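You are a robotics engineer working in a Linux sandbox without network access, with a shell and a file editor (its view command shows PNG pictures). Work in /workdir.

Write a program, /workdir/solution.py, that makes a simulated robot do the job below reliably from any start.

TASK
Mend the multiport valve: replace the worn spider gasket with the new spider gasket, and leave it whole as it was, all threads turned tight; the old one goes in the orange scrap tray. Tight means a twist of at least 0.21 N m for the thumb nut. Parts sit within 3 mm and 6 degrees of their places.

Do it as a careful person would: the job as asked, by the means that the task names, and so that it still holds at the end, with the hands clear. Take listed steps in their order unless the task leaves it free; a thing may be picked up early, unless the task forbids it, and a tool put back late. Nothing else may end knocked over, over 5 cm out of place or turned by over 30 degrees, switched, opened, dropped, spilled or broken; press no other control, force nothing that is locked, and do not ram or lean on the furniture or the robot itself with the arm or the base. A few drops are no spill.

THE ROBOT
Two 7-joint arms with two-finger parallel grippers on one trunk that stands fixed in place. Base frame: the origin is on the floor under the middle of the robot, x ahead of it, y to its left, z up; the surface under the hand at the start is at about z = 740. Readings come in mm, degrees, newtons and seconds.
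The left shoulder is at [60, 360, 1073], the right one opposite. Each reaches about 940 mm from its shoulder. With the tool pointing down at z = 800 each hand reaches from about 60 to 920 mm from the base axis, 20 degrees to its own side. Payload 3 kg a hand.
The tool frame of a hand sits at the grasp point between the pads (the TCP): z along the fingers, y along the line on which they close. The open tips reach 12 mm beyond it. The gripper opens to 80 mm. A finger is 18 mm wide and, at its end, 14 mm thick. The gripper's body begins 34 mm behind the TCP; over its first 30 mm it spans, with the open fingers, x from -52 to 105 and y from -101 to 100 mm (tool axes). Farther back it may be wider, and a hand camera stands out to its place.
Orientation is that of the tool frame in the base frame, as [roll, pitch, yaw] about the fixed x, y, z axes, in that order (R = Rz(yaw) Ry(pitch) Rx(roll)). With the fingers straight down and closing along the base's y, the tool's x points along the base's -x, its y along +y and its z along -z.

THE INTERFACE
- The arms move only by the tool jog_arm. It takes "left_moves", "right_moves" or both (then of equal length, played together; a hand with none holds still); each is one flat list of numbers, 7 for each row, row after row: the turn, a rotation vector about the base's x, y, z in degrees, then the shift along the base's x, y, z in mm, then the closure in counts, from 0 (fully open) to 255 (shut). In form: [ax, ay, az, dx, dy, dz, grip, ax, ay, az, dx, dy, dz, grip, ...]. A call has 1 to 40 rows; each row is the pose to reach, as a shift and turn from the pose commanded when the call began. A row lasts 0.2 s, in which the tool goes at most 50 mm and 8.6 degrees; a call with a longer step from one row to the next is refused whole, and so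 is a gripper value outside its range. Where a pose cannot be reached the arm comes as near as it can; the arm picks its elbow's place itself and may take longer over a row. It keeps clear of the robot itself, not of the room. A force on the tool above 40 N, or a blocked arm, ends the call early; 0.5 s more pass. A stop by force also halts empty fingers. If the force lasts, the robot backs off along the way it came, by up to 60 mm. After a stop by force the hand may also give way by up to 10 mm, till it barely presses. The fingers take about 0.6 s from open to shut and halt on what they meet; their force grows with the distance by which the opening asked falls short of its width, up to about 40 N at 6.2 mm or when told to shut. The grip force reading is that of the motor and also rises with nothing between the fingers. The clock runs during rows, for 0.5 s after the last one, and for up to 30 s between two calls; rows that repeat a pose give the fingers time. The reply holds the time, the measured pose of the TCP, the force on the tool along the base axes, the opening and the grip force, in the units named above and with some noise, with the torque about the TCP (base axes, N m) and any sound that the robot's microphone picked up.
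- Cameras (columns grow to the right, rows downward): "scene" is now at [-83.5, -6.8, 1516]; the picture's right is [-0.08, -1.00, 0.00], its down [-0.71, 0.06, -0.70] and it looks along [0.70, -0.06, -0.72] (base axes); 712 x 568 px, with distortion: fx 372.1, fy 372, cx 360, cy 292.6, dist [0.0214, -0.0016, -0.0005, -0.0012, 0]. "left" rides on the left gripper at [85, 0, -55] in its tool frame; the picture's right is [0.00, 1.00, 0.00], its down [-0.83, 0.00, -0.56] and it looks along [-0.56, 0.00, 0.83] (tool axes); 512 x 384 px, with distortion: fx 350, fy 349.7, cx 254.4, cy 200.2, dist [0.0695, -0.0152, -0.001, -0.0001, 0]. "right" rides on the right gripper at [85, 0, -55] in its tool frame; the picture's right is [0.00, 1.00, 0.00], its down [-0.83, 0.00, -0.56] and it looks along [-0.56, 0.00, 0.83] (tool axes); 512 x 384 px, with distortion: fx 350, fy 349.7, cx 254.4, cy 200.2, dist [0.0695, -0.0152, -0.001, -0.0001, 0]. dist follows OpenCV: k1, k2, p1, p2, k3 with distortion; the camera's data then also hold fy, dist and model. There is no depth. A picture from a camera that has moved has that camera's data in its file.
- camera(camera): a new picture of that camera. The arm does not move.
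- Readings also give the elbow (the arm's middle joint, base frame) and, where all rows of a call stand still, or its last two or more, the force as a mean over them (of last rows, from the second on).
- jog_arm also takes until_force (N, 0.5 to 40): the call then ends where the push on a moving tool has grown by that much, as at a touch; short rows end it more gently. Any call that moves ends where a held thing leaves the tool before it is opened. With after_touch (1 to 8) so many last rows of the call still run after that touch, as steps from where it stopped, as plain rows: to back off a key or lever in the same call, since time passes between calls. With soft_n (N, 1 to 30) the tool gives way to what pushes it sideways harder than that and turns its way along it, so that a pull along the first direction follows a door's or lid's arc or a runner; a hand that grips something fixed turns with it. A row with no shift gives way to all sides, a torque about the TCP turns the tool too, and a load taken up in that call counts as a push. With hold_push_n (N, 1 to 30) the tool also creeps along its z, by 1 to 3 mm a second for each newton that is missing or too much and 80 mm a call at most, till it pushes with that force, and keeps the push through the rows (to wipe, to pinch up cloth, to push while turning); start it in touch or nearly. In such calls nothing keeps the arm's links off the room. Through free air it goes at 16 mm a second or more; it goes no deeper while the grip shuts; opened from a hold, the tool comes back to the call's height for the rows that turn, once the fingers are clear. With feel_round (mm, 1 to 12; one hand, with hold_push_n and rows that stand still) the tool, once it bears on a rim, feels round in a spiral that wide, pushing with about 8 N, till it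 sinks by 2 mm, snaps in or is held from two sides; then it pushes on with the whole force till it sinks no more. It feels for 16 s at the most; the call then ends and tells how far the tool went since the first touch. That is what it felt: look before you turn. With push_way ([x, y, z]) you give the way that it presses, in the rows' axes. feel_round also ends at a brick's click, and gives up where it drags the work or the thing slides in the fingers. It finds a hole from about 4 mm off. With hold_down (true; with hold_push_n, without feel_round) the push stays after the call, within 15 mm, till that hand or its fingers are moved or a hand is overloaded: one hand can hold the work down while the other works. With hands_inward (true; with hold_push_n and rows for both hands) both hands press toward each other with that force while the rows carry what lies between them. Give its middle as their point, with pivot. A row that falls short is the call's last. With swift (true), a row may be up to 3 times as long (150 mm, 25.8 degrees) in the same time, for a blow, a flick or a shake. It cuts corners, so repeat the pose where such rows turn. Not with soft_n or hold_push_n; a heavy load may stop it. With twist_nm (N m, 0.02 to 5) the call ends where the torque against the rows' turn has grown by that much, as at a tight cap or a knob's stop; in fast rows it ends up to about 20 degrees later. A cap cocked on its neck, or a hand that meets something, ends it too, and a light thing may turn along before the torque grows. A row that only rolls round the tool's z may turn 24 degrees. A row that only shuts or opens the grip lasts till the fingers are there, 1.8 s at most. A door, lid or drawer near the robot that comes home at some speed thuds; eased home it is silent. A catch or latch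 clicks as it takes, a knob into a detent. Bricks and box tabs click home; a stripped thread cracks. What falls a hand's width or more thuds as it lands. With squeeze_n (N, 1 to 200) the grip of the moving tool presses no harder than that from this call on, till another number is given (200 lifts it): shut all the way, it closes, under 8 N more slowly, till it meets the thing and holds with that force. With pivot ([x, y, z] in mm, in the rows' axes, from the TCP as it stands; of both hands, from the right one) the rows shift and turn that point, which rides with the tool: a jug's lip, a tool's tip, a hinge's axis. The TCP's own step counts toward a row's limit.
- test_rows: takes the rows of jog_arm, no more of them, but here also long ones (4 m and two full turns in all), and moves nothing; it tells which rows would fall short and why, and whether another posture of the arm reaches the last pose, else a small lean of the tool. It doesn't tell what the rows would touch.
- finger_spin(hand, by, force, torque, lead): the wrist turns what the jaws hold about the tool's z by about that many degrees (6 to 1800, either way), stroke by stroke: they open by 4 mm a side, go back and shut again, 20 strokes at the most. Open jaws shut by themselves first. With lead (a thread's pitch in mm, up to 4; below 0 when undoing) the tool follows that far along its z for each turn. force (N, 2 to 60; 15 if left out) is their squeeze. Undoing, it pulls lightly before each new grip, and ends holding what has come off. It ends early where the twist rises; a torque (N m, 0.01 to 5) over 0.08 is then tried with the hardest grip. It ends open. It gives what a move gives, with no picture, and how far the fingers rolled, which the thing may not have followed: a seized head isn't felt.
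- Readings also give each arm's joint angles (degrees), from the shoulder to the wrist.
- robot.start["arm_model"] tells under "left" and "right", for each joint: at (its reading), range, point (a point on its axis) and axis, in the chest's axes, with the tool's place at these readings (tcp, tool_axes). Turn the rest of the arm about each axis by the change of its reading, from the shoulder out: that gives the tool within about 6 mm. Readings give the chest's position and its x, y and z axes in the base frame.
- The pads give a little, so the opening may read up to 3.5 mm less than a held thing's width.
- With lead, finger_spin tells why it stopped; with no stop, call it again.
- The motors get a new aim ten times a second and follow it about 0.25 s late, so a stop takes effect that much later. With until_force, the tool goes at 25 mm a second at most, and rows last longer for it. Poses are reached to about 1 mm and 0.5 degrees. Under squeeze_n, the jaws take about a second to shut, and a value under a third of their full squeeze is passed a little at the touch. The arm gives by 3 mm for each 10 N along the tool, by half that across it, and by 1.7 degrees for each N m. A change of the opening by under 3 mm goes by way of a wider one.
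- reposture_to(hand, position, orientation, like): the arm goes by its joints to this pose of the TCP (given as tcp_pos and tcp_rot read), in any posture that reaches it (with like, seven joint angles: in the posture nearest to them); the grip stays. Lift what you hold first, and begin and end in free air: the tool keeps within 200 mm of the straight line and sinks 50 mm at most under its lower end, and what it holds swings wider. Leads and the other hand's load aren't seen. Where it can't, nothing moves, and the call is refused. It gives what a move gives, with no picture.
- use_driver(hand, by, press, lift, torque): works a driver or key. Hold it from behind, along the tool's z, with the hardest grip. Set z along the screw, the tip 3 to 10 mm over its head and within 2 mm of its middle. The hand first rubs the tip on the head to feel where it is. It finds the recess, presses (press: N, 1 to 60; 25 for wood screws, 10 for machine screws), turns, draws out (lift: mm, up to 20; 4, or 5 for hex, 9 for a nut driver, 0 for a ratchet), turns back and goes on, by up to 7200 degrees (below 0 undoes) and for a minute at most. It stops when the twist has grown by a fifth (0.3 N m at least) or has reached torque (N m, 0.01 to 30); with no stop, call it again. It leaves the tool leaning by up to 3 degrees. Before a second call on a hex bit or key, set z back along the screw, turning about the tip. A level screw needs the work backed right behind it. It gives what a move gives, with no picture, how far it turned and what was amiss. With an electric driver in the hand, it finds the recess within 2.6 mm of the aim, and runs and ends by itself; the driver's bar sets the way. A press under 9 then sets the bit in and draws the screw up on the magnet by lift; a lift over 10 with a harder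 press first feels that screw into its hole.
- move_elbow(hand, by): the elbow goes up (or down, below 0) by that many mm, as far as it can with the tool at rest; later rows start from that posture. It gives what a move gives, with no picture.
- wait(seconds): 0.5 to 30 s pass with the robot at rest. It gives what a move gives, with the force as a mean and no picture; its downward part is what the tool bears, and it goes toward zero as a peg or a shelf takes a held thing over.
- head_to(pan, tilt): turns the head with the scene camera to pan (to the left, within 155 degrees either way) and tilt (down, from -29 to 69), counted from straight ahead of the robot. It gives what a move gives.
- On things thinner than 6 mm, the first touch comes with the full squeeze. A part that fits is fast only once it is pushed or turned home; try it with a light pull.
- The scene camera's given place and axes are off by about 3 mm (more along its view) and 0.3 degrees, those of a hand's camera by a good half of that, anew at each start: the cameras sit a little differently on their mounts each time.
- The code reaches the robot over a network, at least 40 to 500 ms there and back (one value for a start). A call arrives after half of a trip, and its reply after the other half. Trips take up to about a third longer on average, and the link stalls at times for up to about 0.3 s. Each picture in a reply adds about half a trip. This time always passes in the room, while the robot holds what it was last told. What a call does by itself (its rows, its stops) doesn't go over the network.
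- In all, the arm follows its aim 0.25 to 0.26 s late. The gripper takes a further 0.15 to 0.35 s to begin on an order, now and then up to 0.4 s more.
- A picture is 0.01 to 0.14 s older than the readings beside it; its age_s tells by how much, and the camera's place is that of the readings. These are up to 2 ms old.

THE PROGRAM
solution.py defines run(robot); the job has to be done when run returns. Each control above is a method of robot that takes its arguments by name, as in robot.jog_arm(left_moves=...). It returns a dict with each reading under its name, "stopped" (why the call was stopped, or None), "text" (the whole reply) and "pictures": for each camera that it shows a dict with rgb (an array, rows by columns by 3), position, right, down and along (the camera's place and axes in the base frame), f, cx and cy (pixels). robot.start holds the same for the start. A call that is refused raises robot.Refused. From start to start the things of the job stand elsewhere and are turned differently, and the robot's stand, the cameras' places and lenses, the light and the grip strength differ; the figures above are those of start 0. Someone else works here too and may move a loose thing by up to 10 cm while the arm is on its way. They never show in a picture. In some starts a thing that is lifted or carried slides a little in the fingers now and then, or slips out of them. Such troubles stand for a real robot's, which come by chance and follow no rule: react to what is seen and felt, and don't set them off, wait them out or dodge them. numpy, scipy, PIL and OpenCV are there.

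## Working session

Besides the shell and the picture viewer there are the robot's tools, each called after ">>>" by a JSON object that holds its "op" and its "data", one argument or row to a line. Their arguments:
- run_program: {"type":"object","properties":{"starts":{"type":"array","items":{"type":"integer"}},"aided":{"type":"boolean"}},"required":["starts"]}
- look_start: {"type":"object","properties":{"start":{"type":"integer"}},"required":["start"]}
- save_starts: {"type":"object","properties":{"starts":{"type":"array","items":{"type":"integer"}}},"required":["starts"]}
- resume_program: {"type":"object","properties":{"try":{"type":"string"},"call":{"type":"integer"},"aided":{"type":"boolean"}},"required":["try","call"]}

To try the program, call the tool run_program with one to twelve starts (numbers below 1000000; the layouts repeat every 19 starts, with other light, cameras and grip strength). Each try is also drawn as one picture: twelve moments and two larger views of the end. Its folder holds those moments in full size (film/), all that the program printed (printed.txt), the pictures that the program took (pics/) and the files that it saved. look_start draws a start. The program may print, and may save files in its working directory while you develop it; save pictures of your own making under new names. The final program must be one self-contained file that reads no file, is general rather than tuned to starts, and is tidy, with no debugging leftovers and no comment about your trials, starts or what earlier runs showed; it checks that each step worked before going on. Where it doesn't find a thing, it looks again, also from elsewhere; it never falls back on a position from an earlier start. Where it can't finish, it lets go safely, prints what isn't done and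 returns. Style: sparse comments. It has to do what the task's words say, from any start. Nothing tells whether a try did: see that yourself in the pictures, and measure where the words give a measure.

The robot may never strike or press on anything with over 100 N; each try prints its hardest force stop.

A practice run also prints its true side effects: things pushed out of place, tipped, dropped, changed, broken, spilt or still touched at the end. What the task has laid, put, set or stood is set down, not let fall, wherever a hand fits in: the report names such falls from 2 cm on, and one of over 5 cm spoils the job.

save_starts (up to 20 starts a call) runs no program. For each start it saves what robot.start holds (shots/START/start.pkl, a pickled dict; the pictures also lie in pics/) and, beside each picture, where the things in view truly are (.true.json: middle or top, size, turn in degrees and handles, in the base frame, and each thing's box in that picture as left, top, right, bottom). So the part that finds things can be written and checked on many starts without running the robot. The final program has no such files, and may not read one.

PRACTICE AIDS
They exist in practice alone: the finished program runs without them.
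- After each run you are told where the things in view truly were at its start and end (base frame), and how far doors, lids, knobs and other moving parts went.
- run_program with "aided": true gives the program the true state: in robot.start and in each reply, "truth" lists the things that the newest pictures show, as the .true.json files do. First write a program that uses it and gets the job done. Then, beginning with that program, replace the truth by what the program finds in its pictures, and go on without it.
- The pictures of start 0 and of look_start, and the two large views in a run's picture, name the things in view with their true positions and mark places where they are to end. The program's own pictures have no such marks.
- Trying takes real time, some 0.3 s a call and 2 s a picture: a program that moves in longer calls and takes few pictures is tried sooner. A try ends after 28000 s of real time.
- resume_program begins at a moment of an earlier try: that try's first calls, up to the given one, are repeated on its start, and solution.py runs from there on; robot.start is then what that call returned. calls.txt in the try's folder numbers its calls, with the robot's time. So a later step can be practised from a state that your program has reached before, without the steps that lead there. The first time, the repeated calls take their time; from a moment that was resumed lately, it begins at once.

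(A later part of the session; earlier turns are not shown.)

```bash
cd /workdir && ls && ls dev runs | head -80 && wc -l src/*.py && cat dev/build.sh && cat dev/x3.py && cat dev/resume.sh
```

```text
__pycache__
dev
log.txt
old
pics
runs
shots
solution.py
src
start0
dev:
build.sh
e1.py
e2.py
e3.py
e4.py
e5.py
e6.py
e7.py
e8.py
e9.py
geo.py
lib0.py
lib1.py
m.png
m2.png
m3.png
mock.py
mont.py
proxy.py
resume.sh
t.py
tail.py
v1.py
v2.py
v3.py
v4.py
v5.py
v6.py
v7.py
v8.py
v9.py
w1.py
w10.py
w11.py
w12.py
w13.py
w2.py
w3.py
w4.py
w5.py
w6.py
w7.py
w8.py
w9.py
x1.py
x2.py
x3.py

runs:
002_start0
003_start0
004_start0
005_start0
006_start0
007_start0
008_start0
009_start0
009_start1
009_start10
009_start14
009_start18
009_start3
010_start0
011_start0
012_start0
013_start0
013_start1
013_start10
013_start3
014_start12
014_start17
014_start5
014_start9
015_start12
015_start17
015_start5
015_start9
016_start0
016_start12
   99 src/a_head.py
  266 src/b_vis.py
  203 src/c_parts.py
  156 src/d_arm.py
  690 src/e_job.py
 1414 total
#!/bin/bash
cd /workdir
if [ "$1" = final ]; then cat src/*.py > solution.py; else cat src/*.py dev/proxy.py dev/tail.py $1 > solution.py; fi
python3 -m py_compile solution.py && wc -l solution.py

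# practice only: let go of the load now and then, to exercise the recovery
_play=Arm.play; _rng=[]; _dropped={}
RATE=0.012; SEED=1
def _pl(self,rows,**options):
    if not _rng: _rng.append(np.random.default_rng([SEED,int(abs(self.robot.start['left_tcp_pos'][0])*10)]))
    rng=_rng[0]; part=self.load
    if part and 'hold_push_n' not in options and _dropped.get(part.name,0)<2 and rng.random()<RATE*len(rows):
        k=int(rng.integers(len(rows))); _dropped[part.name]=_dropped.get(part.name,0)+1
        log('** FUMBLE',part.name,'row',k,'of',len(rows),'at',rows[min(k+2,len(rows)-1)][0],options)
        cut=rows[:k]+[(p,y,l,part.width+7) for p,y,l,_ in rows[k:k+3]]
        rest=rows[k+3:] or rows[-1:]; rows=cut+[cut[-1]]*3+[(*cut[-1][:3],0)]*2
        self.load=None
        ok=_play(self,rows,**options)
        if not ok: _play(self,self.leg([],jaws=0,rest=2))
        self.load=part
        if self.opening<0.5*part.width: raise Mishap(f'the {self.unload().name} has slipped out')
        log('** still held'); return ok and _play(self,rest,**options)
    return _play(self,rows,**options)
Arm.play=_pl
#!/bin/bash
# resume.sh RUN CALL [experiment]
cd /workdir
python3 -c "
import zlib,base64
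print('RESUME=($2,%r)'%base64.b64encode(zlib.compress(open('runs/$1/state$2.pkl','rb').read())))" > /tmp/resume.py
cat src/*.py dev/proxy.py dev/tail.py /tmp/resume.py $3 > solution.py
python3 -m py_compile solution.py && wc -c solution.py
```

```bash
cd /workdir && cat src/a_head.py src/b_vis.py
```

```text
"""Replace the spider gasket of a multiport valve.

Lengths are in mm and angles in degrees. A pose is a 4 x 4 matrix. A part's frame has its origin
on its axis at its foot; the valve's frame lies on the table with x toward the FILTER mark.
"""
import cv2
import numpy as np
from scipy.interpolate import RegularGridInterpolator
from scipy.ndimage import map_coordinates
from scipy.spatial.transform import Rotation

UP = np.array([0.0, 0.0, 1.0])


# ---------------------------------------------------------------- geometry

def polar(r, angle, z=0.0):
    a = np.radians(angle)
    return np.array([r * np.cos(a), r * np.sin(a), z])


def wrap(angle, period=360.0):
    return (angle + period / 2) % period - period / 2


def pose_at(p, yaw=0.0):
    T = np.eye(4)
    T[:3, :3] = Rotation.from_euler('z', yaw, degrees=True).as_matrix()
    T[:3, 3] = p
    return T


def tool_at(p, yaw=0.0, lean=0.0):
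    """Fingers down, closing across the heading yaw; lean tips them toward that heading."""
    T = pose_at(p)
    T[:3, :3] = Rotation.from_euler('ZY', [yaw, 180 - lean], degrees=True).as_matrix()
    return T


def nudge(v):
    T = pose_at(v[:3])
    T[:3, :3] = Rotation.from_rotvec(v[3:], degrees=True).as_matrix()
    return T


def inv(T):
    return np.linalg.inv(T)


def apply(T, P):
    return np.asarray(P, float) @ T[:3, :3].T + T[:3, 3]


def yaw_of(T):
    return np.degrees(np.arctan2(-T[0, 1], T[1, 1]))


def tilt_of(T):
    return np.degrees(np.arccos(np.clip(T[2, 2], -1, 1)))


def lean_of(tool):
    return np.degrees(np.arctan2(tool[:3, 2] @ polar(1, yaw_of(tool)), -tool[2, 2]))


def flat(v):
    return float(np.hypot(v[0], v[1]))


def apart(A, B):
    return flat(A[:3, 3] - B[:3, 3])


def raised(T, height):
    return pose_at(UP * height) @ T


def levelled(T, z):
    return pose_at((*T[:2, 3], z), yaw_of(T))


def turned(T, angles):
    return [T @ pose_at(0, angle) for angle in angles]


def placed(posts, T):
    """Posts are upright cylinders (x, y, radius, top) that stand for a thing's bulk."""
    x, y, r, top = np.array(posts, float).reshape(-1, 4).T
    head, foot = apply(T, np.c_[x, y, top]), apply(T, np.c_[x, y, np.minimum(top, 0)])
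    return np.c_[head[:, :2], r, np.maximum(head, foot)[:, 2] + r * flat(T[:3, 2])]


def beside(points, posts):
    return np.linalg.norm(points[:, None, :2] - posts[:, :2], axis=2) - posts[:, 2]


def clearance(points, posts):
    return np.maximum(beside(points, posts), points[:, None, 2] - posts[:, 3]).min()


# ---------------------------------------------------------------- outlines

class Wall:
    """An upright wall from z0 to z1 (None: that edge is left out); the cue is higher inside it."""

    def __init__(self, points, normals, z0, z1, cue):
        self.points, self.normals = (np.c_[np.asarray(v, float), np.zeros(len(v))] for v in (points, normals))
        self.along, self.z0, self.z1, self.cue = np.cross(UP, self.normals), z0, z1, cue

    def outline(self, eye):
        """Points on its silhouette, with the way along it and the way out."""
        faces = ((eye[:2] - self.points[:, :2]) * self.normals[:, :2]).sum(1) > 0
        rows = []
        for z, outward in ((self.z0, -1), (self.z1, 1)):
            if z is not None:
                shown = faces != ((eye[2] - z) * outward > 0)
                rows.append(np.hstack([self.points + UP * z, self.along, self.normals + UP * outward / 20])[shown])
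        return np.vstack(rows)


class Rod:
    """The two flanks of an upright cylinder."""

    def __init__(self, r, z0, z1, cue):
        self.r, self.z, self.cue = r, np.linspace(z0, z1, 10), cue

    def outline(self, eye):
        toward = np.degrees(np.arctan2(eye[1], eye[0]))
        aside = np.degrees(np.arccos(min(1.0, self.r / max(flat(eye), 1e-6))))
        N = np.repeat([polar(1, toward + s * aside) for s in (-1, 1)], len(self.z), 0)
        return np.hstack([N * self.r + np.outer(np.tile(self.z, 2), UP), np.tile(UP, (len(N), 1)), N])


class Under:
    """A shape that is partly hidden by a disc of radius r at height z."""

    def __init__(self, shape, r, z):
        self.shape, self.r, self.z, self.cue = shape, r, z, shape.cue

    def outline(self, eye):
        rows = self.shape.outline(eye)
        P = rows[:, :3]
        through = P + (eye - P) * (self.z - P[:, 2:]) / np.maximum(eye[2] - P[:, 2:], 1e-3)
        return rows[np.linalg.norm(through[:, :2], axis=1) > self.r]


class Line:
    """A straight edge of a sheet."""

    def __init__(self, a, b, normal, cue):
        along = np.subtract(b, a) / np.linalg.norm(np.subtract(b, a))
        self.rows, self.cue = np.array([[*p, *along, *normal] for p in np.linspace(a, b, 40)]), cue

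    def outline(self, eye):
        return self.rows


def arc(r, z0, z1, cue, centre=(0, 0, 0), span=(0, 360), inward=False, gap=3.0):
    count = max(2, int(np.radians(span[1] - span[0]) * r / gap))
    a = np.radians(span[0] + (np.arange(count) + 0.5) / count * (span[1] - span[0]))
    N = np.c_[np.cos(a), np.sin(a)]
    return Wall(N * r + centre[:2], -N if inward else N, z0, z1, cue)


def sides(corners, z0, z1, cue, turn=0.0, gap=3.0):
    """Straight walls through the corners, with the inside on their left."""
    corners = np.asarray(corners, float) @ pose_at(0, turn)[:2, :2].T
    points, normals = [], []
    for a, b in zip(corners, corners[1:]):
        length = flat(b - a)
        count = max(1, int(length / gap))
        points += [a + (b - a) * (i + 0.5) / count for i in range(count)]
        normals += [np.array([b[1] - a[1], a[0] - b[0]]) / length] * count
    return Wall(points, normals, z0, z1, cue)


def bar(x0, x1, half, z0, z1, cue, turn=0.0, gap=3.0):
    return [sides([(x0, -half), (x1, -half)], z0, z1, cue, turn, gap),
            sides([(x1, half), (x0, half)], z0, z1, cue, turn, gap)]


def trace(model, pose, eye, project):
    """For each cue: the points of a model's outline, where they are projected to and the way out there."""
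    eye = apply(inv(pose), eye)
    for cue in sorted({shape.cue for shape in model}):
        P, along, out = np.hsplit(np.vstack([shape.outline(eye) for shape in model if shape.cue == cue]), 3)
        uv, along, out = np.vsplit(project(apply(pose, np.vstack([P, P + along / 5, P + out / 5]))), 3)
        n = (along - uv)[:, ::-1] * (1, -1)
        n *= (np.sign(((out - uv) * n).sum(1)) / (np.linalg.norm(n, axis=1) + 1e-9))[:, None]
        yield cue, P, uv, n


# ---------------------------------------------------------------- pictures

def camera_pose(picture):
    T = pose_at(picture['position'])
    u, _, vt = np.linalg.svd(np.array([picture[k] for k in ('right', 'down', 'along')], float).T)
    T[:3, :3] = u @ vt
    return T


class View:
    """A picture. mount is the correction to its camera's place, shared by that camera's pictures."""

    def __init__(self, picture, mount, tool=None, opening=80.0):
        self.rgb = cv2.GaussianBlur(np.asarray(picture['rgb'], np.float32), (0, 0), 0.7)
        self.given = camera_pose(picture)
        self.focal = np.array([picture['f'], picture.get('fy', picture['f'])], float)
        self.centre = np.array([picture['cx'], picture['cy']], float)
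        self.dist = np.asarray(picture.get('dist', np.zeros(5)), float)
        self.mount, self.tool, self.cues = mount, tool, {}
        self.clear = np.zeros(self.rgb.shape[:2], np.uint8)
        self.clear[3:-3, 3:-3] = 1
        if tool is not None:
            for s in (-1, 1):
                finger = [(x, s * (opening / 2 + y), z) for x in (-10, 10)
                          for y, z in ((-1.5, 13), (15, 13), (15, -4), (-1.5, -30), (34, -30))]
                hull = cv2.convexHull(self.project(apply(tool, finger)).round().astype(np.int32))
                cv2.fillConvexPoly(self.clear, hull, 0)

    @property
    def camera(self):
        return self.given @ nudge(self.mount)

    def project(self, P, camera=None):
        q = apply(inv(self.camera if camera is None else camera), P)
        x, y = np.clip(q[..., :2] / np.maximum(q[..., 2:], 1.0), -1.6, 1.6).T
        k1, k2, p1, p2, k3 = self.dist
        r2 = x * x + y * y
        k = 1 + r2 * (k1 + r2 * (k2 + r2 * k3))
        return np.stack([x * k + 2 * p1 * x * y + p2 * (r2 + 2 * x * x),
                         y * k + 2 * p2 * x * y + p1 * (r2 + 2 * y * y)]).T * self.focal + self.centre

    def cue(self, name):
        if name not in self.cues:
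            r, g, b = np.moveaxis(self.rgb, 2, 0)
            total = r + g + b + 30
            self.cues[name] = {
                'red': lambda: (r - g) / total * 1.5,
                'blue': lambda: (b - np.maximum(r, g)) / total * 1.5,
                'azure': lambda: cv2.morphologyEx(self.cue('blue').clip(0.09), cv2.MORPH_OPEN, np.ones((5, 5))),
                'cool': lambda: (b - r) / total * 1.5,
                'warm': lambda: (r - b) / total * 1.5,
                'pale': lambda: np.sqrt(b / 255),
                'light': lambda: np.log(total) / 2,
                'dim': lambda: -np.log(r + 10) / 2,
            }[name]()
        return self.cues[name]

    def sample(self, image, uv):
        return map_coordinates(image, [uv[..., 1], uv[..., 0]], order=1, mode='nearest')

    def sees(self, uv):
        return map_coordinates(self.clear, [uv[..., 1], uv[..., 0]], order=0, mode='constant') > 0

    def overhead(self, name, centre, half, cell):
        """The cue on the level plane through centre, and where it is seen; x runs along the rows."""
        ticks = np.arange(-int(half / cell), int(half / cell) + 1) * cell
        x, y = np.meshgrid(ticks, ticks)
        uv = self.project(np.c_[x.ravel(), y.ravel(), np.zeros(x.size)] + centre).reshape(x.shape + (2,))
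        return self.sample(self.cue(name), uv).astype(np.float32), self.sees(uv)


def edges(view, model, pose, reach):
    """Model points, their normals in the picture and the edges found within reach pixels."""
    steps = np.arange(-reach - 1, reach + 1.01, 0.5)
    near = np.arange(-2.5, 2.51, 0.5)
    found = []
    for cue, P, uv, n in trace(model, pose, view.camera[:3, 3], view.project):
        seen = view.sees(uv + 3 * n) & view.sees(uv - 3 * n)
        P, uv, n, each = P[seen], uv[seen], n[seen], np.arange(seen.sum())
        line = uv[:, None] + steps[:, None] * n[:, None]
        profile = view.sample(view.cue(cue), line)
        drop = (profile[:, :-4] - profile[:, 4:]) * view.sees(line[:, 2:-2])
        i = np.argmax(drop * (1 - 0.5 * (steps[2:-2] / reach) ** 2), 1)
        strength = ((drop[each, i] - 0.025) / 0.04).clip(0, 1)
        # The cue picks the edge; the plain colour step places it without bias.
        line = line[each, i + 2][:, None] + near[:, None] * n[:, None]
        colour = np.dstack([view.sample(view.rgb[..., k], line) for k in range(3)])
        level = (colour * (colour[:, :1] - colour[:, -1:])).sum(2)
        drop = level[:, :-2] - level[:, 2:]
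        i = drop[:, 1:-1].argmax(1) + 1
        a, b, c = (drop[each, i + k] for k in (-1, 0, 1))
        rest = 0.25 * ((a - c) / np.minimum(a - 2 * b + c, -1e-6)).clip(-1, 1)
        found.append(np.c_[P, n, line[each, i + 1] + rest[:, None] * n, strength])
    return np.vstack(found)


def misses(view, pose, found):
    return ((view.project(apply(pose, found[:, :3])) - found[:, 5:7]) * found[:, 3:5]).sum(1)


def agreement(view, model, pose):
    """The share of a model's outline that a view bears out; little of it may be out of sight."""
    found = edges(view, model, pose, 2.5)
    whole = sum(len(P) for _, P, _, _ in trace(model, pose, view.camera[:3, 3], view.project))
    return np.sum((np.abs(misses(view, pose, found)) < 1.3) & (found[:, 7] > 0.5)) / max(len(found), 0.8 * whole)


def fit(views, model, pose, slack, frame=None, mounts=(), reaches=(10, 6, 4, 2.5, 2.5)):
    """The pose that lays the model on the edges in the views, and the share of it that agrees.

    slack is the expected error along and about the axes of frame; mounts are refined as well.
    """
    frame = pose if frame is None else frame
    spread = np.concatenate([slack] + [[1.8, 1.8, 1.8, 0.18, 0.18, 0.18]] * len(mounts))
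    x = np.concatenate([np.zeros(6)] + list(mounts))

    def moved(v):
        for i, mount in enumerate(mounts):
            mount[:] = v[6 * i + 6:6 * i + 12]
        return frame @ nudge(v[:6]) @ inv(frame) @ pose

    def errors(v):
        T = moved(v)
        return np.concatenate([misses(view, T, e) for view, e in zip(views, found)])

    for reach in reaches:
        found = [edges(view, model, moved(x), reach) for view in views]
        strength = np.concatenate([e[:, 7] for e in found])
        if len(strength) < 12:
            return moved(x), 0.0
        r = errors(x)
        J = np.array([errors(x + 1e-3 * d) - r for d in np.eye(len(x))]).T / 1e-3
        step = np.zeros(len(x))
        for scale in np.geomspace(reach / 2, max(0.6, reach / 5), 8):
            w = strength / (1 + ((r + J @ step) / scale) ** 2) ** 2
            step = -np.linalg.solve(J.T @ (J * w[:, None]) + np.diag(spread ** -2.0), J.T @ (w * r) + x / spread ** 2)
        x = x + step
    return moved(x), float(np.mean((np.abs(errors(x)) < 1.3) & (strength > 0.5)))


def search(view, model, guesses, radius, cell=1.5, count=1):
    """Shifts the guesses, which lie at one place, on the level by up to radius; gives the best matches."""
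    eye = view.camera[:3, 3]
    points = np.vstack([P for _, P, _, _ in trace(model, guesses[0], eye, view.project)])
    level = apply(guesses[0], points)[:, 2].mean()
    centre = np.array([*guesses[0][:2, 3], level])

    def on_level(P):
        return (eye + (P - eye) * ((level - eye[2]) / np.minimum(P[:, 2:] - eye[2], -1)) - centre)[:, :2] / cell

    size = int((np.linalg.norm(points[:, :2], axis=1).max() + 30) / cell)
    slopes = {}
    for cue in {shape.cue for shape in model}:
        image, seen = view.overhead(cue, centre, (int(radius / cell) + size + 0.5) * cell, cell)
        image = cv2.GaussianBlur(image, (0, 0), 1.0)
        g = np.dstack([cv2.Sobel(image, cv2.CV_32F, 1, 0), cv2.Sobel(image, cv2.CV_32F, 0, 1)]) / 8
        g *= (cv2.erode(seen.astype(np.uint8), np.ones((3, 3))) / (np.linalg.norm(g, axis=2) + 0.03))[..., None]
        slopes[cue] = g.astype(np.float32)
    best, which = -1.0, 0
    for k, guess in enumerate(guesses):
        score, total = 0, 0
        for cue, _, at, n in trace(model, guess, eye, on_level):
            stamp = np.zeros((2 * size + 1, 2 * size + 1, 2), np.float32)
            np.add.at(stamp, tuple((at.round().astype(int) + size).clip(0, 2 * size).T[::-1]), -n)
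            score, total = score + cv2.matchTemplate(slopes[cue], stamp, cv2.TM_CCORR), total + len(n)
        best, which = np.maximum(best, score / total), np.where(score / total > best, k, which)
    matches = []
    for _ in range(count):
        j, i = np.unravel_index(best.argmax(), best.shape)
        shift = (np.array([i, j]) - best.shape[0] // 2) * cell
        matches.append((pose_at([*shift, 0]) @ guesses[which[j, i]], float(best[j, i])))
        cv2.circle(best, (int(i), int(j)), int(20 / cell), -1, -1)
    return matches
```

```bash
cd /workdir && cat src/c_parts.py src/d_arm.py
```

```text
# ---------------------------------------------------------------- the parts' shapes

NUT_ANGLES = (0, 125, -125)
STUD_CIRCLE = 92.0
NUT_TOP = 130.0

VALVE = [arc(69.3, 109.6, 109.6, 'pale')]
VALVE += [arc(14.3, 116.7, 129.8, 'blue', polar(STUD_CIRCLE, a), gap=2) for a in NUT_ANGLES]

HANDLE = (bar(-100, -16, 10.3, 7.5, 21.2, 'red') + bar(-8, 8, 13.9, 1, 23.8, 'red', gap=2)
          + [sides([(-103.6, 6), (-103.6, -6)], 2, 21.2, 'red', gap=1.5),
             sides([(14, -7.3), (31.8, 0), (14, 7.3)], 13.2, 23.8, 'red', gap=2)]
          + [arc(6, 1, 23.8, 'red', (7.9, s * 7.9), sorted((s * 20, s * 90)), gap=2) for s in (-1, 1)])
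HANDLE_HELD = (bar(-70, -16, 10.1, 7.5, 21.2, 'red', gap=1.5)
               + [sides([(-12.8, -6), (-12.8, 6)], 23, 23, 'pale', gap=0.6)])

NUT = [arc(14.3, 20.7, 33.8, 'blue', gap=1.5), Rod(14.6, 21.5, 33, 'blue')]
NUT_WHOLE = [arc(14.3, 20.7, 33.8, 'azure', gap=1.5), Rod(14.6, 21.5, 33, 'azure')]
NUT_WHOLE += [Under(shank, 16, 20.7) for shank in (Rod(9, 0.5, 17, 'warm'), arc(8.8, 0, None, 'warm', gap=1.5))]
NUT_HELD = [arc(14.6, 20.7, None, 'blue', gap=1), Rod(9, 0.5, 11, 'warm'), arc(8.8, 0, None, 'warm', gap=0.7)]

COVER = [arc(69.3, 21.6, 21.6, 'pale')]
COVER += [wall for a in NUT_ANGLES for wall in bar(77, 99, 13, 0, 8, 'cool', a, gap=1.5)]
COVER += [sides([(104, -8), (104, 8)], 0, 8, 'cool', a, gap=1.5) for a in NUT_ANGLES]
COVER_HELD = COVER + [sides([(-52.2, 19.8), (-56.3, 19.8)], 21.6, 21.6, 'blue', gap=0.3),
                      sides([(-56.3, -20.2), (-52.2, -20.2)], 21.6, 21.6, 'blue', gap=0.3)]

ROTOR = [arc(62.9, None, 11.8, 'pale', gap=2), arc(55.5, 14.4, 22.6, 'blue', span=(157, 203), gap=1.5),
         sides([(-47.4, -22.8), (-25.6, -11.9), (-25.6, 11.9), (-47.4, 22.8)], 14.4, 22.6, 'blue', gap=1.5)]


def spider(z0, z1, cue):
    walls = [arc(62.3, z0, z1, cue)]
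    for a in range(0, 360, 72):
        walls += bar(16, 52, 3.2, z0, z1, cue, a)
        walls += [arc(55.1, z0, z1, cue, span=(a + 7, a + 65), inward=True),
                  arc(12.9, z0, z1, cue, span=(a + 20, a + 52))]
    return walls


GASKET, GASKET_FACE, GASKET_HELD = spider(1, 7.1, 'cool'), spider(7.1, 7.1, 'light'), spider(1, 7.1, 'dim')

TRAY = [sides([(87, -72), (87, 72)], 2, 25, 'red', a, gap=5) for a in range(0, 360, 90)]

LEAFLET = [Line((0, -210, 2), (0, 210, 2), (-1, 0, 0), 'pale')]
LEAFLET += [Line((0, 210 * s, 2), (45, 210 * s, 125), (0, s, 0), 'pale') for s in (-1, 1)]

BODY_POSTS = [(0, 0, 66, 56)] + [(*polar(69.5, a)[:2], 5, 88) for a in range(0, 360, 9)]
BODY_POSTS += [(x, y, 42, 6) for x in (-67, 0, 67) for y in (-67, 0, 67)]
BODY_POSTS += [(*polar(90, a)[:2], 29, 64) for a in (-90, 0, 90)]
BODY_POSTS += [(*polar(STUD_CIRCLE, a)[:2], r, top) for a in NUT_ANGLES for r, top in ((16, 88), (5, 109))]
BOARD_POSTS = [(0, 0, 100, 0)]
LEAFLET_POSTS = [(20 * k + 20, y, 25, 54 * k + 54) for k in range(5) for y in range(-210, 211, 30)]


# ---------------------------------------------------------------- the loose things

class Thing:
    """Something that can be seen, and that someone may move."""
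    symmetry = 360
    slack = (4, 4, 0.5, 0.3, 0.3, 4)
    sure = 0.6

    def __init__(self, name):
        self.name, self.pose, self.fitted = name, None, False


class Tray(Thing):
    outline, symmetry, sure, floor = TRAY, 90, 0.4, 4
    posts = [(x, y, 12, 25) for x in range(-84, 85, 21) for y in range(-84, 85, 21) if 84 in (abs(x), abs(y))]
    posts += [(0, 0, 95, floor)]


class Part(Thing):
    """A part of the valve.

    grips are (place, yaw) on it; jaws is the opening to come with, width the one that it reads.
    level is the height of its seat, entry how far over that it first meets the valve.
    leeway is how far across, too high, tilted and turned it may lie at a place.
    slide is how it may shift in the fingers, in the tool's axes.
    tilts are those that it may have after a fall; askew is how far off its axis a hand may hold it.
    astray counts the tries that have failed at it.
    """
    leans, parked = (0, 12, 22), (0,)
    leeway, slide = (2.5, 2.5, 5, 4), (3, 0.4, 3, 0.2, 3, 0.5)
    tilts, askew = (0, 25), 45
    round_grip, run, turn_step, plain, aside = False, 0.0, 12, 0.45, 0

    def __init__(self, name):
        super().__init__(name)
        self.arm = self.seat = self.goal = self.grip = None
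        self.astray = 0
        self.size = sum(r * r for _, _, r, _ in self.posts)
        self.hull = np.array([polar(r, a) + (x, y, z) for x, y, r, top in self.posts
                              for a in range(0, 360, 30) for z in (0, top)])

    @property
    def top(self):
        return apply(self.pose, self.hull)[:, 2].max()

    def middle(self, pose):
        return apply(pose, self.hull.mean(0))

    def outline_at(self, pose):
        return self.outline

    def outline_held(self):
        return self.outline

    def lies_at(self, goal):
        miss = inv(goal) @ self.pose
        errors = (flat(miss[:3, 3]), max(miss[2, 3], -miss[2, 3] - self.run), tilt_of(miss),
                  abs(wrap(yaw_of(miss), self.symmetry)))
        return bool(np.all(np.less(errors, self.leeway)))

    def holds(self):
        """Every grip that can hold it."""
        turns = range(0, 360, 30 if self.round_grip else 180)
        return [T @ tool_at(self.grips[0][0], self.grips[0][1] + turn, lean)
                for T in turned(np.eye(4), range(0, 360, 360 if self.round_grip else self.symmetry))
                for turn in turns for lean in range(-self.askew, self.askew + 1, 15)]


class Handle(Part):
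    outline, parked = HANDLE, (0, 45, -45, 90, -90)
    posts = [(x, 0, 14, 24) for x in range(-92, 21, 16)]
    grips, jaws, width = [((0, 0, 14.5), 0)], 45, 25.4
    level, entry = 137.2, 14

    def outline_held(self):
        return HANDLE_HELD


class Nut(Part):
    """Its seat is on the end of the stud; turned is how far it is screwed down from there."""
    outline, symmetry, leans = NUT, 30, (0, -30)
    slack, slide = (4, 4, 0.3, 0.01, 0.01, 0.01), (3, 0.4, 3, 0.2, 3, 0.01)
    leeway, tilts, askew = (3.5, 3.5, 15, 16), (0, 82, 45, 180), 180
    posts = [(0, 0, 15, 34)]
    grips, jaws, width, round_grip = [((0, 0, 24), 0)], 41, 28.6, True
    level, entry = 103.0, 6
    pitch, run, thread, turn_step = 1.25, 7.0, 2200, 30
    turned = thread

    def outline_at(self, pose):
        return NUT_WHOLE

    def outline_held(self):
        return NUT_HELD if lean_of(self.grip) > -15 else NUT_HELD[:1]


class Cover(Part):
    outline, slide = COVER, (3, 0.4, 3, 0.2, 3, 3)
    posts = [(0, 0, 73, 22), (0, 0, 22, 47)] + [(*polar(90, a)[:2], 17, 8) for a in NUT_ANGLES]
    grips, jaws, width, round_grip = [((0, 0, 41), 0)], 62, 43.5, True
    level, entry = 88.0, 48

    def outline_held(self):
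        return COVER_HELD


class Rotor(Part):
    outline = ROTOR
    posts = [(0, 0, 62, 21), (0, 0, 14, 38), (0, 0, 9, 84)]
    grips, jaws, width, round_grip = [((0, 0, 79), 90), ((0, 0, 79), -90)], 34, 16.7, True
    level, entry = 67.0, 22


class Gasket(Part):
    outline, symmetry, slack, plain = GASKET, 72, (4, 4, 3, 3, 3, 4), 0.55
    posts = [(0, 0, 62, 7)]
    grips, jaws, width = [((32, 0, 12.5), 180)], 18, 6.0
    level, entry, aside = 60.0, 28, 170

    def outline_at(self, pose):
        return GASKET_FACE if pose[2, 3] > self.seat[2, 3] - 25 else GASKET

    def outline_held(self):
        return GASKET_HELD


def fit_freely(views, part, pose):
    """The part's pose, which may be tilted, and the least agreement among the views."""
    model, frame = part.outline_at(pose), pose_at(part.middle(pose))
    pose, _ = fit(views, model, pose, (8, 8, 12, 10, 10, 8), frame, reaches=(10 * len(views), 8, 5, 3, 2.5, 2.5))
    return pose, min(agreement(view, model, pose) for view in views)


def sightings(view, part, floor, top):
    """The poses, tilted or not, in which a view may show a part near floor and under top."""
    for tilt in part.tilts:
        headings = np.linspace(0, 360, max(1, round(18 * np.sin(np.radians(tilt)))), endpoint=False)
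        turns = yaw_of(part.pose) + np.arange(-part.symmetry / 2, part.symmetry / 2, part.turn_step)
        turns = turns[np.abs(turns - yaw_of(part.pose)) < (40 if tilt else 181)]
        poses = [T for a in headings for T in turned(nudge([0, 0, 0, *polar(tilt, a)]), turns)]
        matches = []
        for level in np.arange(0, top - floor[2] + 14, 28) - apply(poses[0], part.hull)[:, 2].min():
            guesses = [pose_at(floor + UP * level) @ T for T in poses]
            matches += search(view, part.outline_at(guesses[0]), guesses, 200, 2.5, 4)
        matches.sort(key=lambda match: -match[1])
        yield from (fit_freely([view], part, guess) for guess, _ in matches[:12])


# ---------------------------------------------------------------- arms

HAND = np.array([(x, y, z) for y in np.linspace(-101, 101, 19) for x, z in ((-20, -34.5), (0, -34.5), (20, -34.5),
                                                                           (-32, -60), (32, -60))]
                + [(x, y, z) for x, z in ((-53, -43), (-37, -43), (70, -47), (88, -47), (106, -47))
                   for y in (-14, 0, 14)])


def fingers(jaws):
    return np.array([(x, s * (jaws / 2 + y), z) for x in (-9, 9) for s in (-1, 1)
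                     for y, z in ((0, 12), (14, 12), (16, -8), (30, -28))])


class Mishap(Exception):
    """A step has not worked."""


class Impasse(Exception):
    """Trying again would not help."""


class Arm:
    """One arm. It keeps the commanded place, yaw and lean; the yaw is not wrapped."""

    def __init__(self, robot, side):
        self.robot, self.side = robot, side
        self.sign = 1 if side == 'left' else -1
        self.shoulder = np.array([60.0, 360.0 * self.sign, 1073.0])
        self.mount = np.zeros(6)
        self.reply = robot.start
        self.jaws, self.load = 80.0, None
        self.eye = inv(self.tool) @ camera_pose(robot.start['pictures'][side])
        self.sync()

    def reading(self, name):
        return np.array(self.reply[f'{self.side}_{name}'], float)

    @property
    def tool(self):
        T = pose_at(self.reading('tcp_pos'))
        T[:3, :3] = Rotation.from_euler('xyz', self.reading('tcp_rot'), degrees=True).as_matrix()
        return T

    @property
    def opening(self):
        return float(self.reading('grip_width'))

    @property
    def bulk(self):
        """Points on the hand and on its load, in the tool frame."""
        if self.load is None:
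            return np.vstack([HAND, fingers(80), fingers(20)])
        return np.vstack([HAND, fingers(self.load.width), apply(inv(self.load.grip), self.load.hull)])

    def bearing(self, p):
        return np.degrees(np.arctan2(p[1] - self.shoulder[1], p[0] - self.shoulder[0]))

    def yaw_range(self, p):
        """The yaws that the wrist allows with the fingers down."""
        return self.bearing(p) + np.array([-195.0, 103.0] if self.sign > 0 else [-103.0, 195.0])

    def spare(self, T):
        """How much reach is left at a tool pose."""
        d = T[:3, 3] - self.shoulder
        along = d @ T[:3, 2]
        return 716 - np.hypot(np.sqrt(max(d @ d - along ** 2, 0)) - 88, along - 207)

    def aim(self, T):
        """A tool pose as place, yaw and lean."""
        middle = self.yaw_range(T[:3, 3]).mean()
        return T[:3, 3].copy(), middle + wrap(yaw_of(T) - middle), lean_of(T)

    def ease(self, T):
        """How far a tool pose is inside the arm's reach and the wrist's range, and how unhandy it is."""
        p, yaw, lean = self.aim(T)
        low, high = self.yaw_range(p)
        handy = self.bearing(p) - (180 * self.sign if lean < -15 else 0)
        spare = self.spare(T)
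        return min(spare - 1.5, yaw - low, high - yaw), abs(yaw - handy) / 15 + 2 * max(0, 12 - spare)

    def sync(self):
        self.p, yaw, self.lean = self.aim(self.tool)
        near = self.bearing(self.p) + self.sign * self.reading('joint angles')[6]
        self.yaw, self.turn = near + wrap(yaw - near), self.tool[:3, :3]

    def encode(self, rows):
        numbers, last = [], np.zeros(3)
        for p, yaw, lean, jaws in rows:
            v = Rotation.from_matrix(tool_at(0, yaw, lean)[:3, :3] @ self.turn.T).as_rotvec(degrees=True)
            other = v * (1 - 360 / max(np.linalg.norm(v), 1e-6))
            last = min(v, other, key=lambda u: np.linalg.norm(u - last))
            numbers += [*last, *(p - self.p), np.clip(255 * (1 - jaws / 80), 0, 255)]
        return {f'{self.side}_moves': [float(x) for x in numbers]}

    def play(self, rows, **options):
        """Runs rows of (place, yaw, lean, jaws); tells whether they ran without a stop."""
        for i in range(0, len(rows), 40):
            self.reply = self.robot.jog_arm(**self.encode(rows[i:i + 40]), **options)
            p, self.yaw, self.lean, self.jaws = rows[i:i + 40][-1]
            self.p, self.turn = np.array(p, float), tool_at(0, self.yaw, self.lean)[:3, :3]
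            stopped = bool(self.reply['stopped'])
            if stopped or 'out of reach' in self.reply['text'] or 'hold_push_n' in options:
                self.sync()
            if self.load and self.opening < 0.5 * self.load.width:
                raise Mishap(f'the {self.unload().name} has slipped out')
            if stopped:
                return False
        return True

    def unload(self):
        part, self.load = self.load, None
        part.pose = self.tool @ inv(part.grip)
        return part

    def leg(self, rows, p=None, yaw=None, lean=None, jaws=None, step=45.0, turn=8.0, rest=0):
        """rows, followed by a straight leg and some rows at rest."""
        start = rows[-1] if rows else (self.p, self.yaw, self.lean, self.jaws)
        end = [old if new is None else new for old, new in zip(start, (p, yaw, lean, jaws))]
        shift, swing, tip = np.asarray(end[0], float) - start[0], end[1] - start[1], end[2] - start[2]
        n = max(1, int(np.ceil(max(np.linalg.norm(shift) / step, np.hypot(swing, tip) / turn) - 1e-6)))
        return rows + [(start[0] + shift * f, start[1] + swing * f, start[2] + tip * f, end[3])
                       for f in [(i + 1) / n for i in range(n)] + [1.0] * rest]

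    def go(self, p=None, yaw=None, lean=None, jaws=None, step=45.0, turn=8.0, rest=0, **options):
        return self.play(self.leg([], p, yaw, lean, jaws, step, turn, rest), **options)

    def rises(self, top, **options):
        """Goes up to a point; tells whether the hand has really got there."""
        return self.go(top, **options) and self.tool[2, 3] > top[2] - 3

    def set_jaws(self, jaws):
        self.play(self.leg(self.leg([]), jaws=min(jaws, 80)))

    def reaches(self, way):
        rows = []
        for point in way:
            rows = self.leg(rows, point[:3], *point[3:], step=200, turn=30)
        return 'fall short' not in self.robot.test_rows(**self.encode(rows))['text']

    def settle(self, T):
        """Corrects the measured pose of the tool to T."""
        for _ in range(2):
            miss = inv(T) @ self.tool
            self.sync()
            if np.linalg.norm(miss[:3, 3]) < 0.7 and max(tilt_of(miss), abs(yaw_of(miss))) < 0.45:
                return
            self.go(*self.aim(T), step=15, rest=1)

    def snap(self):
        picture = self.robot.camera(camera=self.side)['pictures'][self.side]
        return View(picture, self.mount, camera_pose(picture) @ inv(self.eye), self.opening)

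    def viewpoint(self, target, distance, yaw, lean=0.0):
        return tool_at(target - apply(tool_at(0, yaw, lean) @ self.eye, UP * distance), yaw, lean)
```

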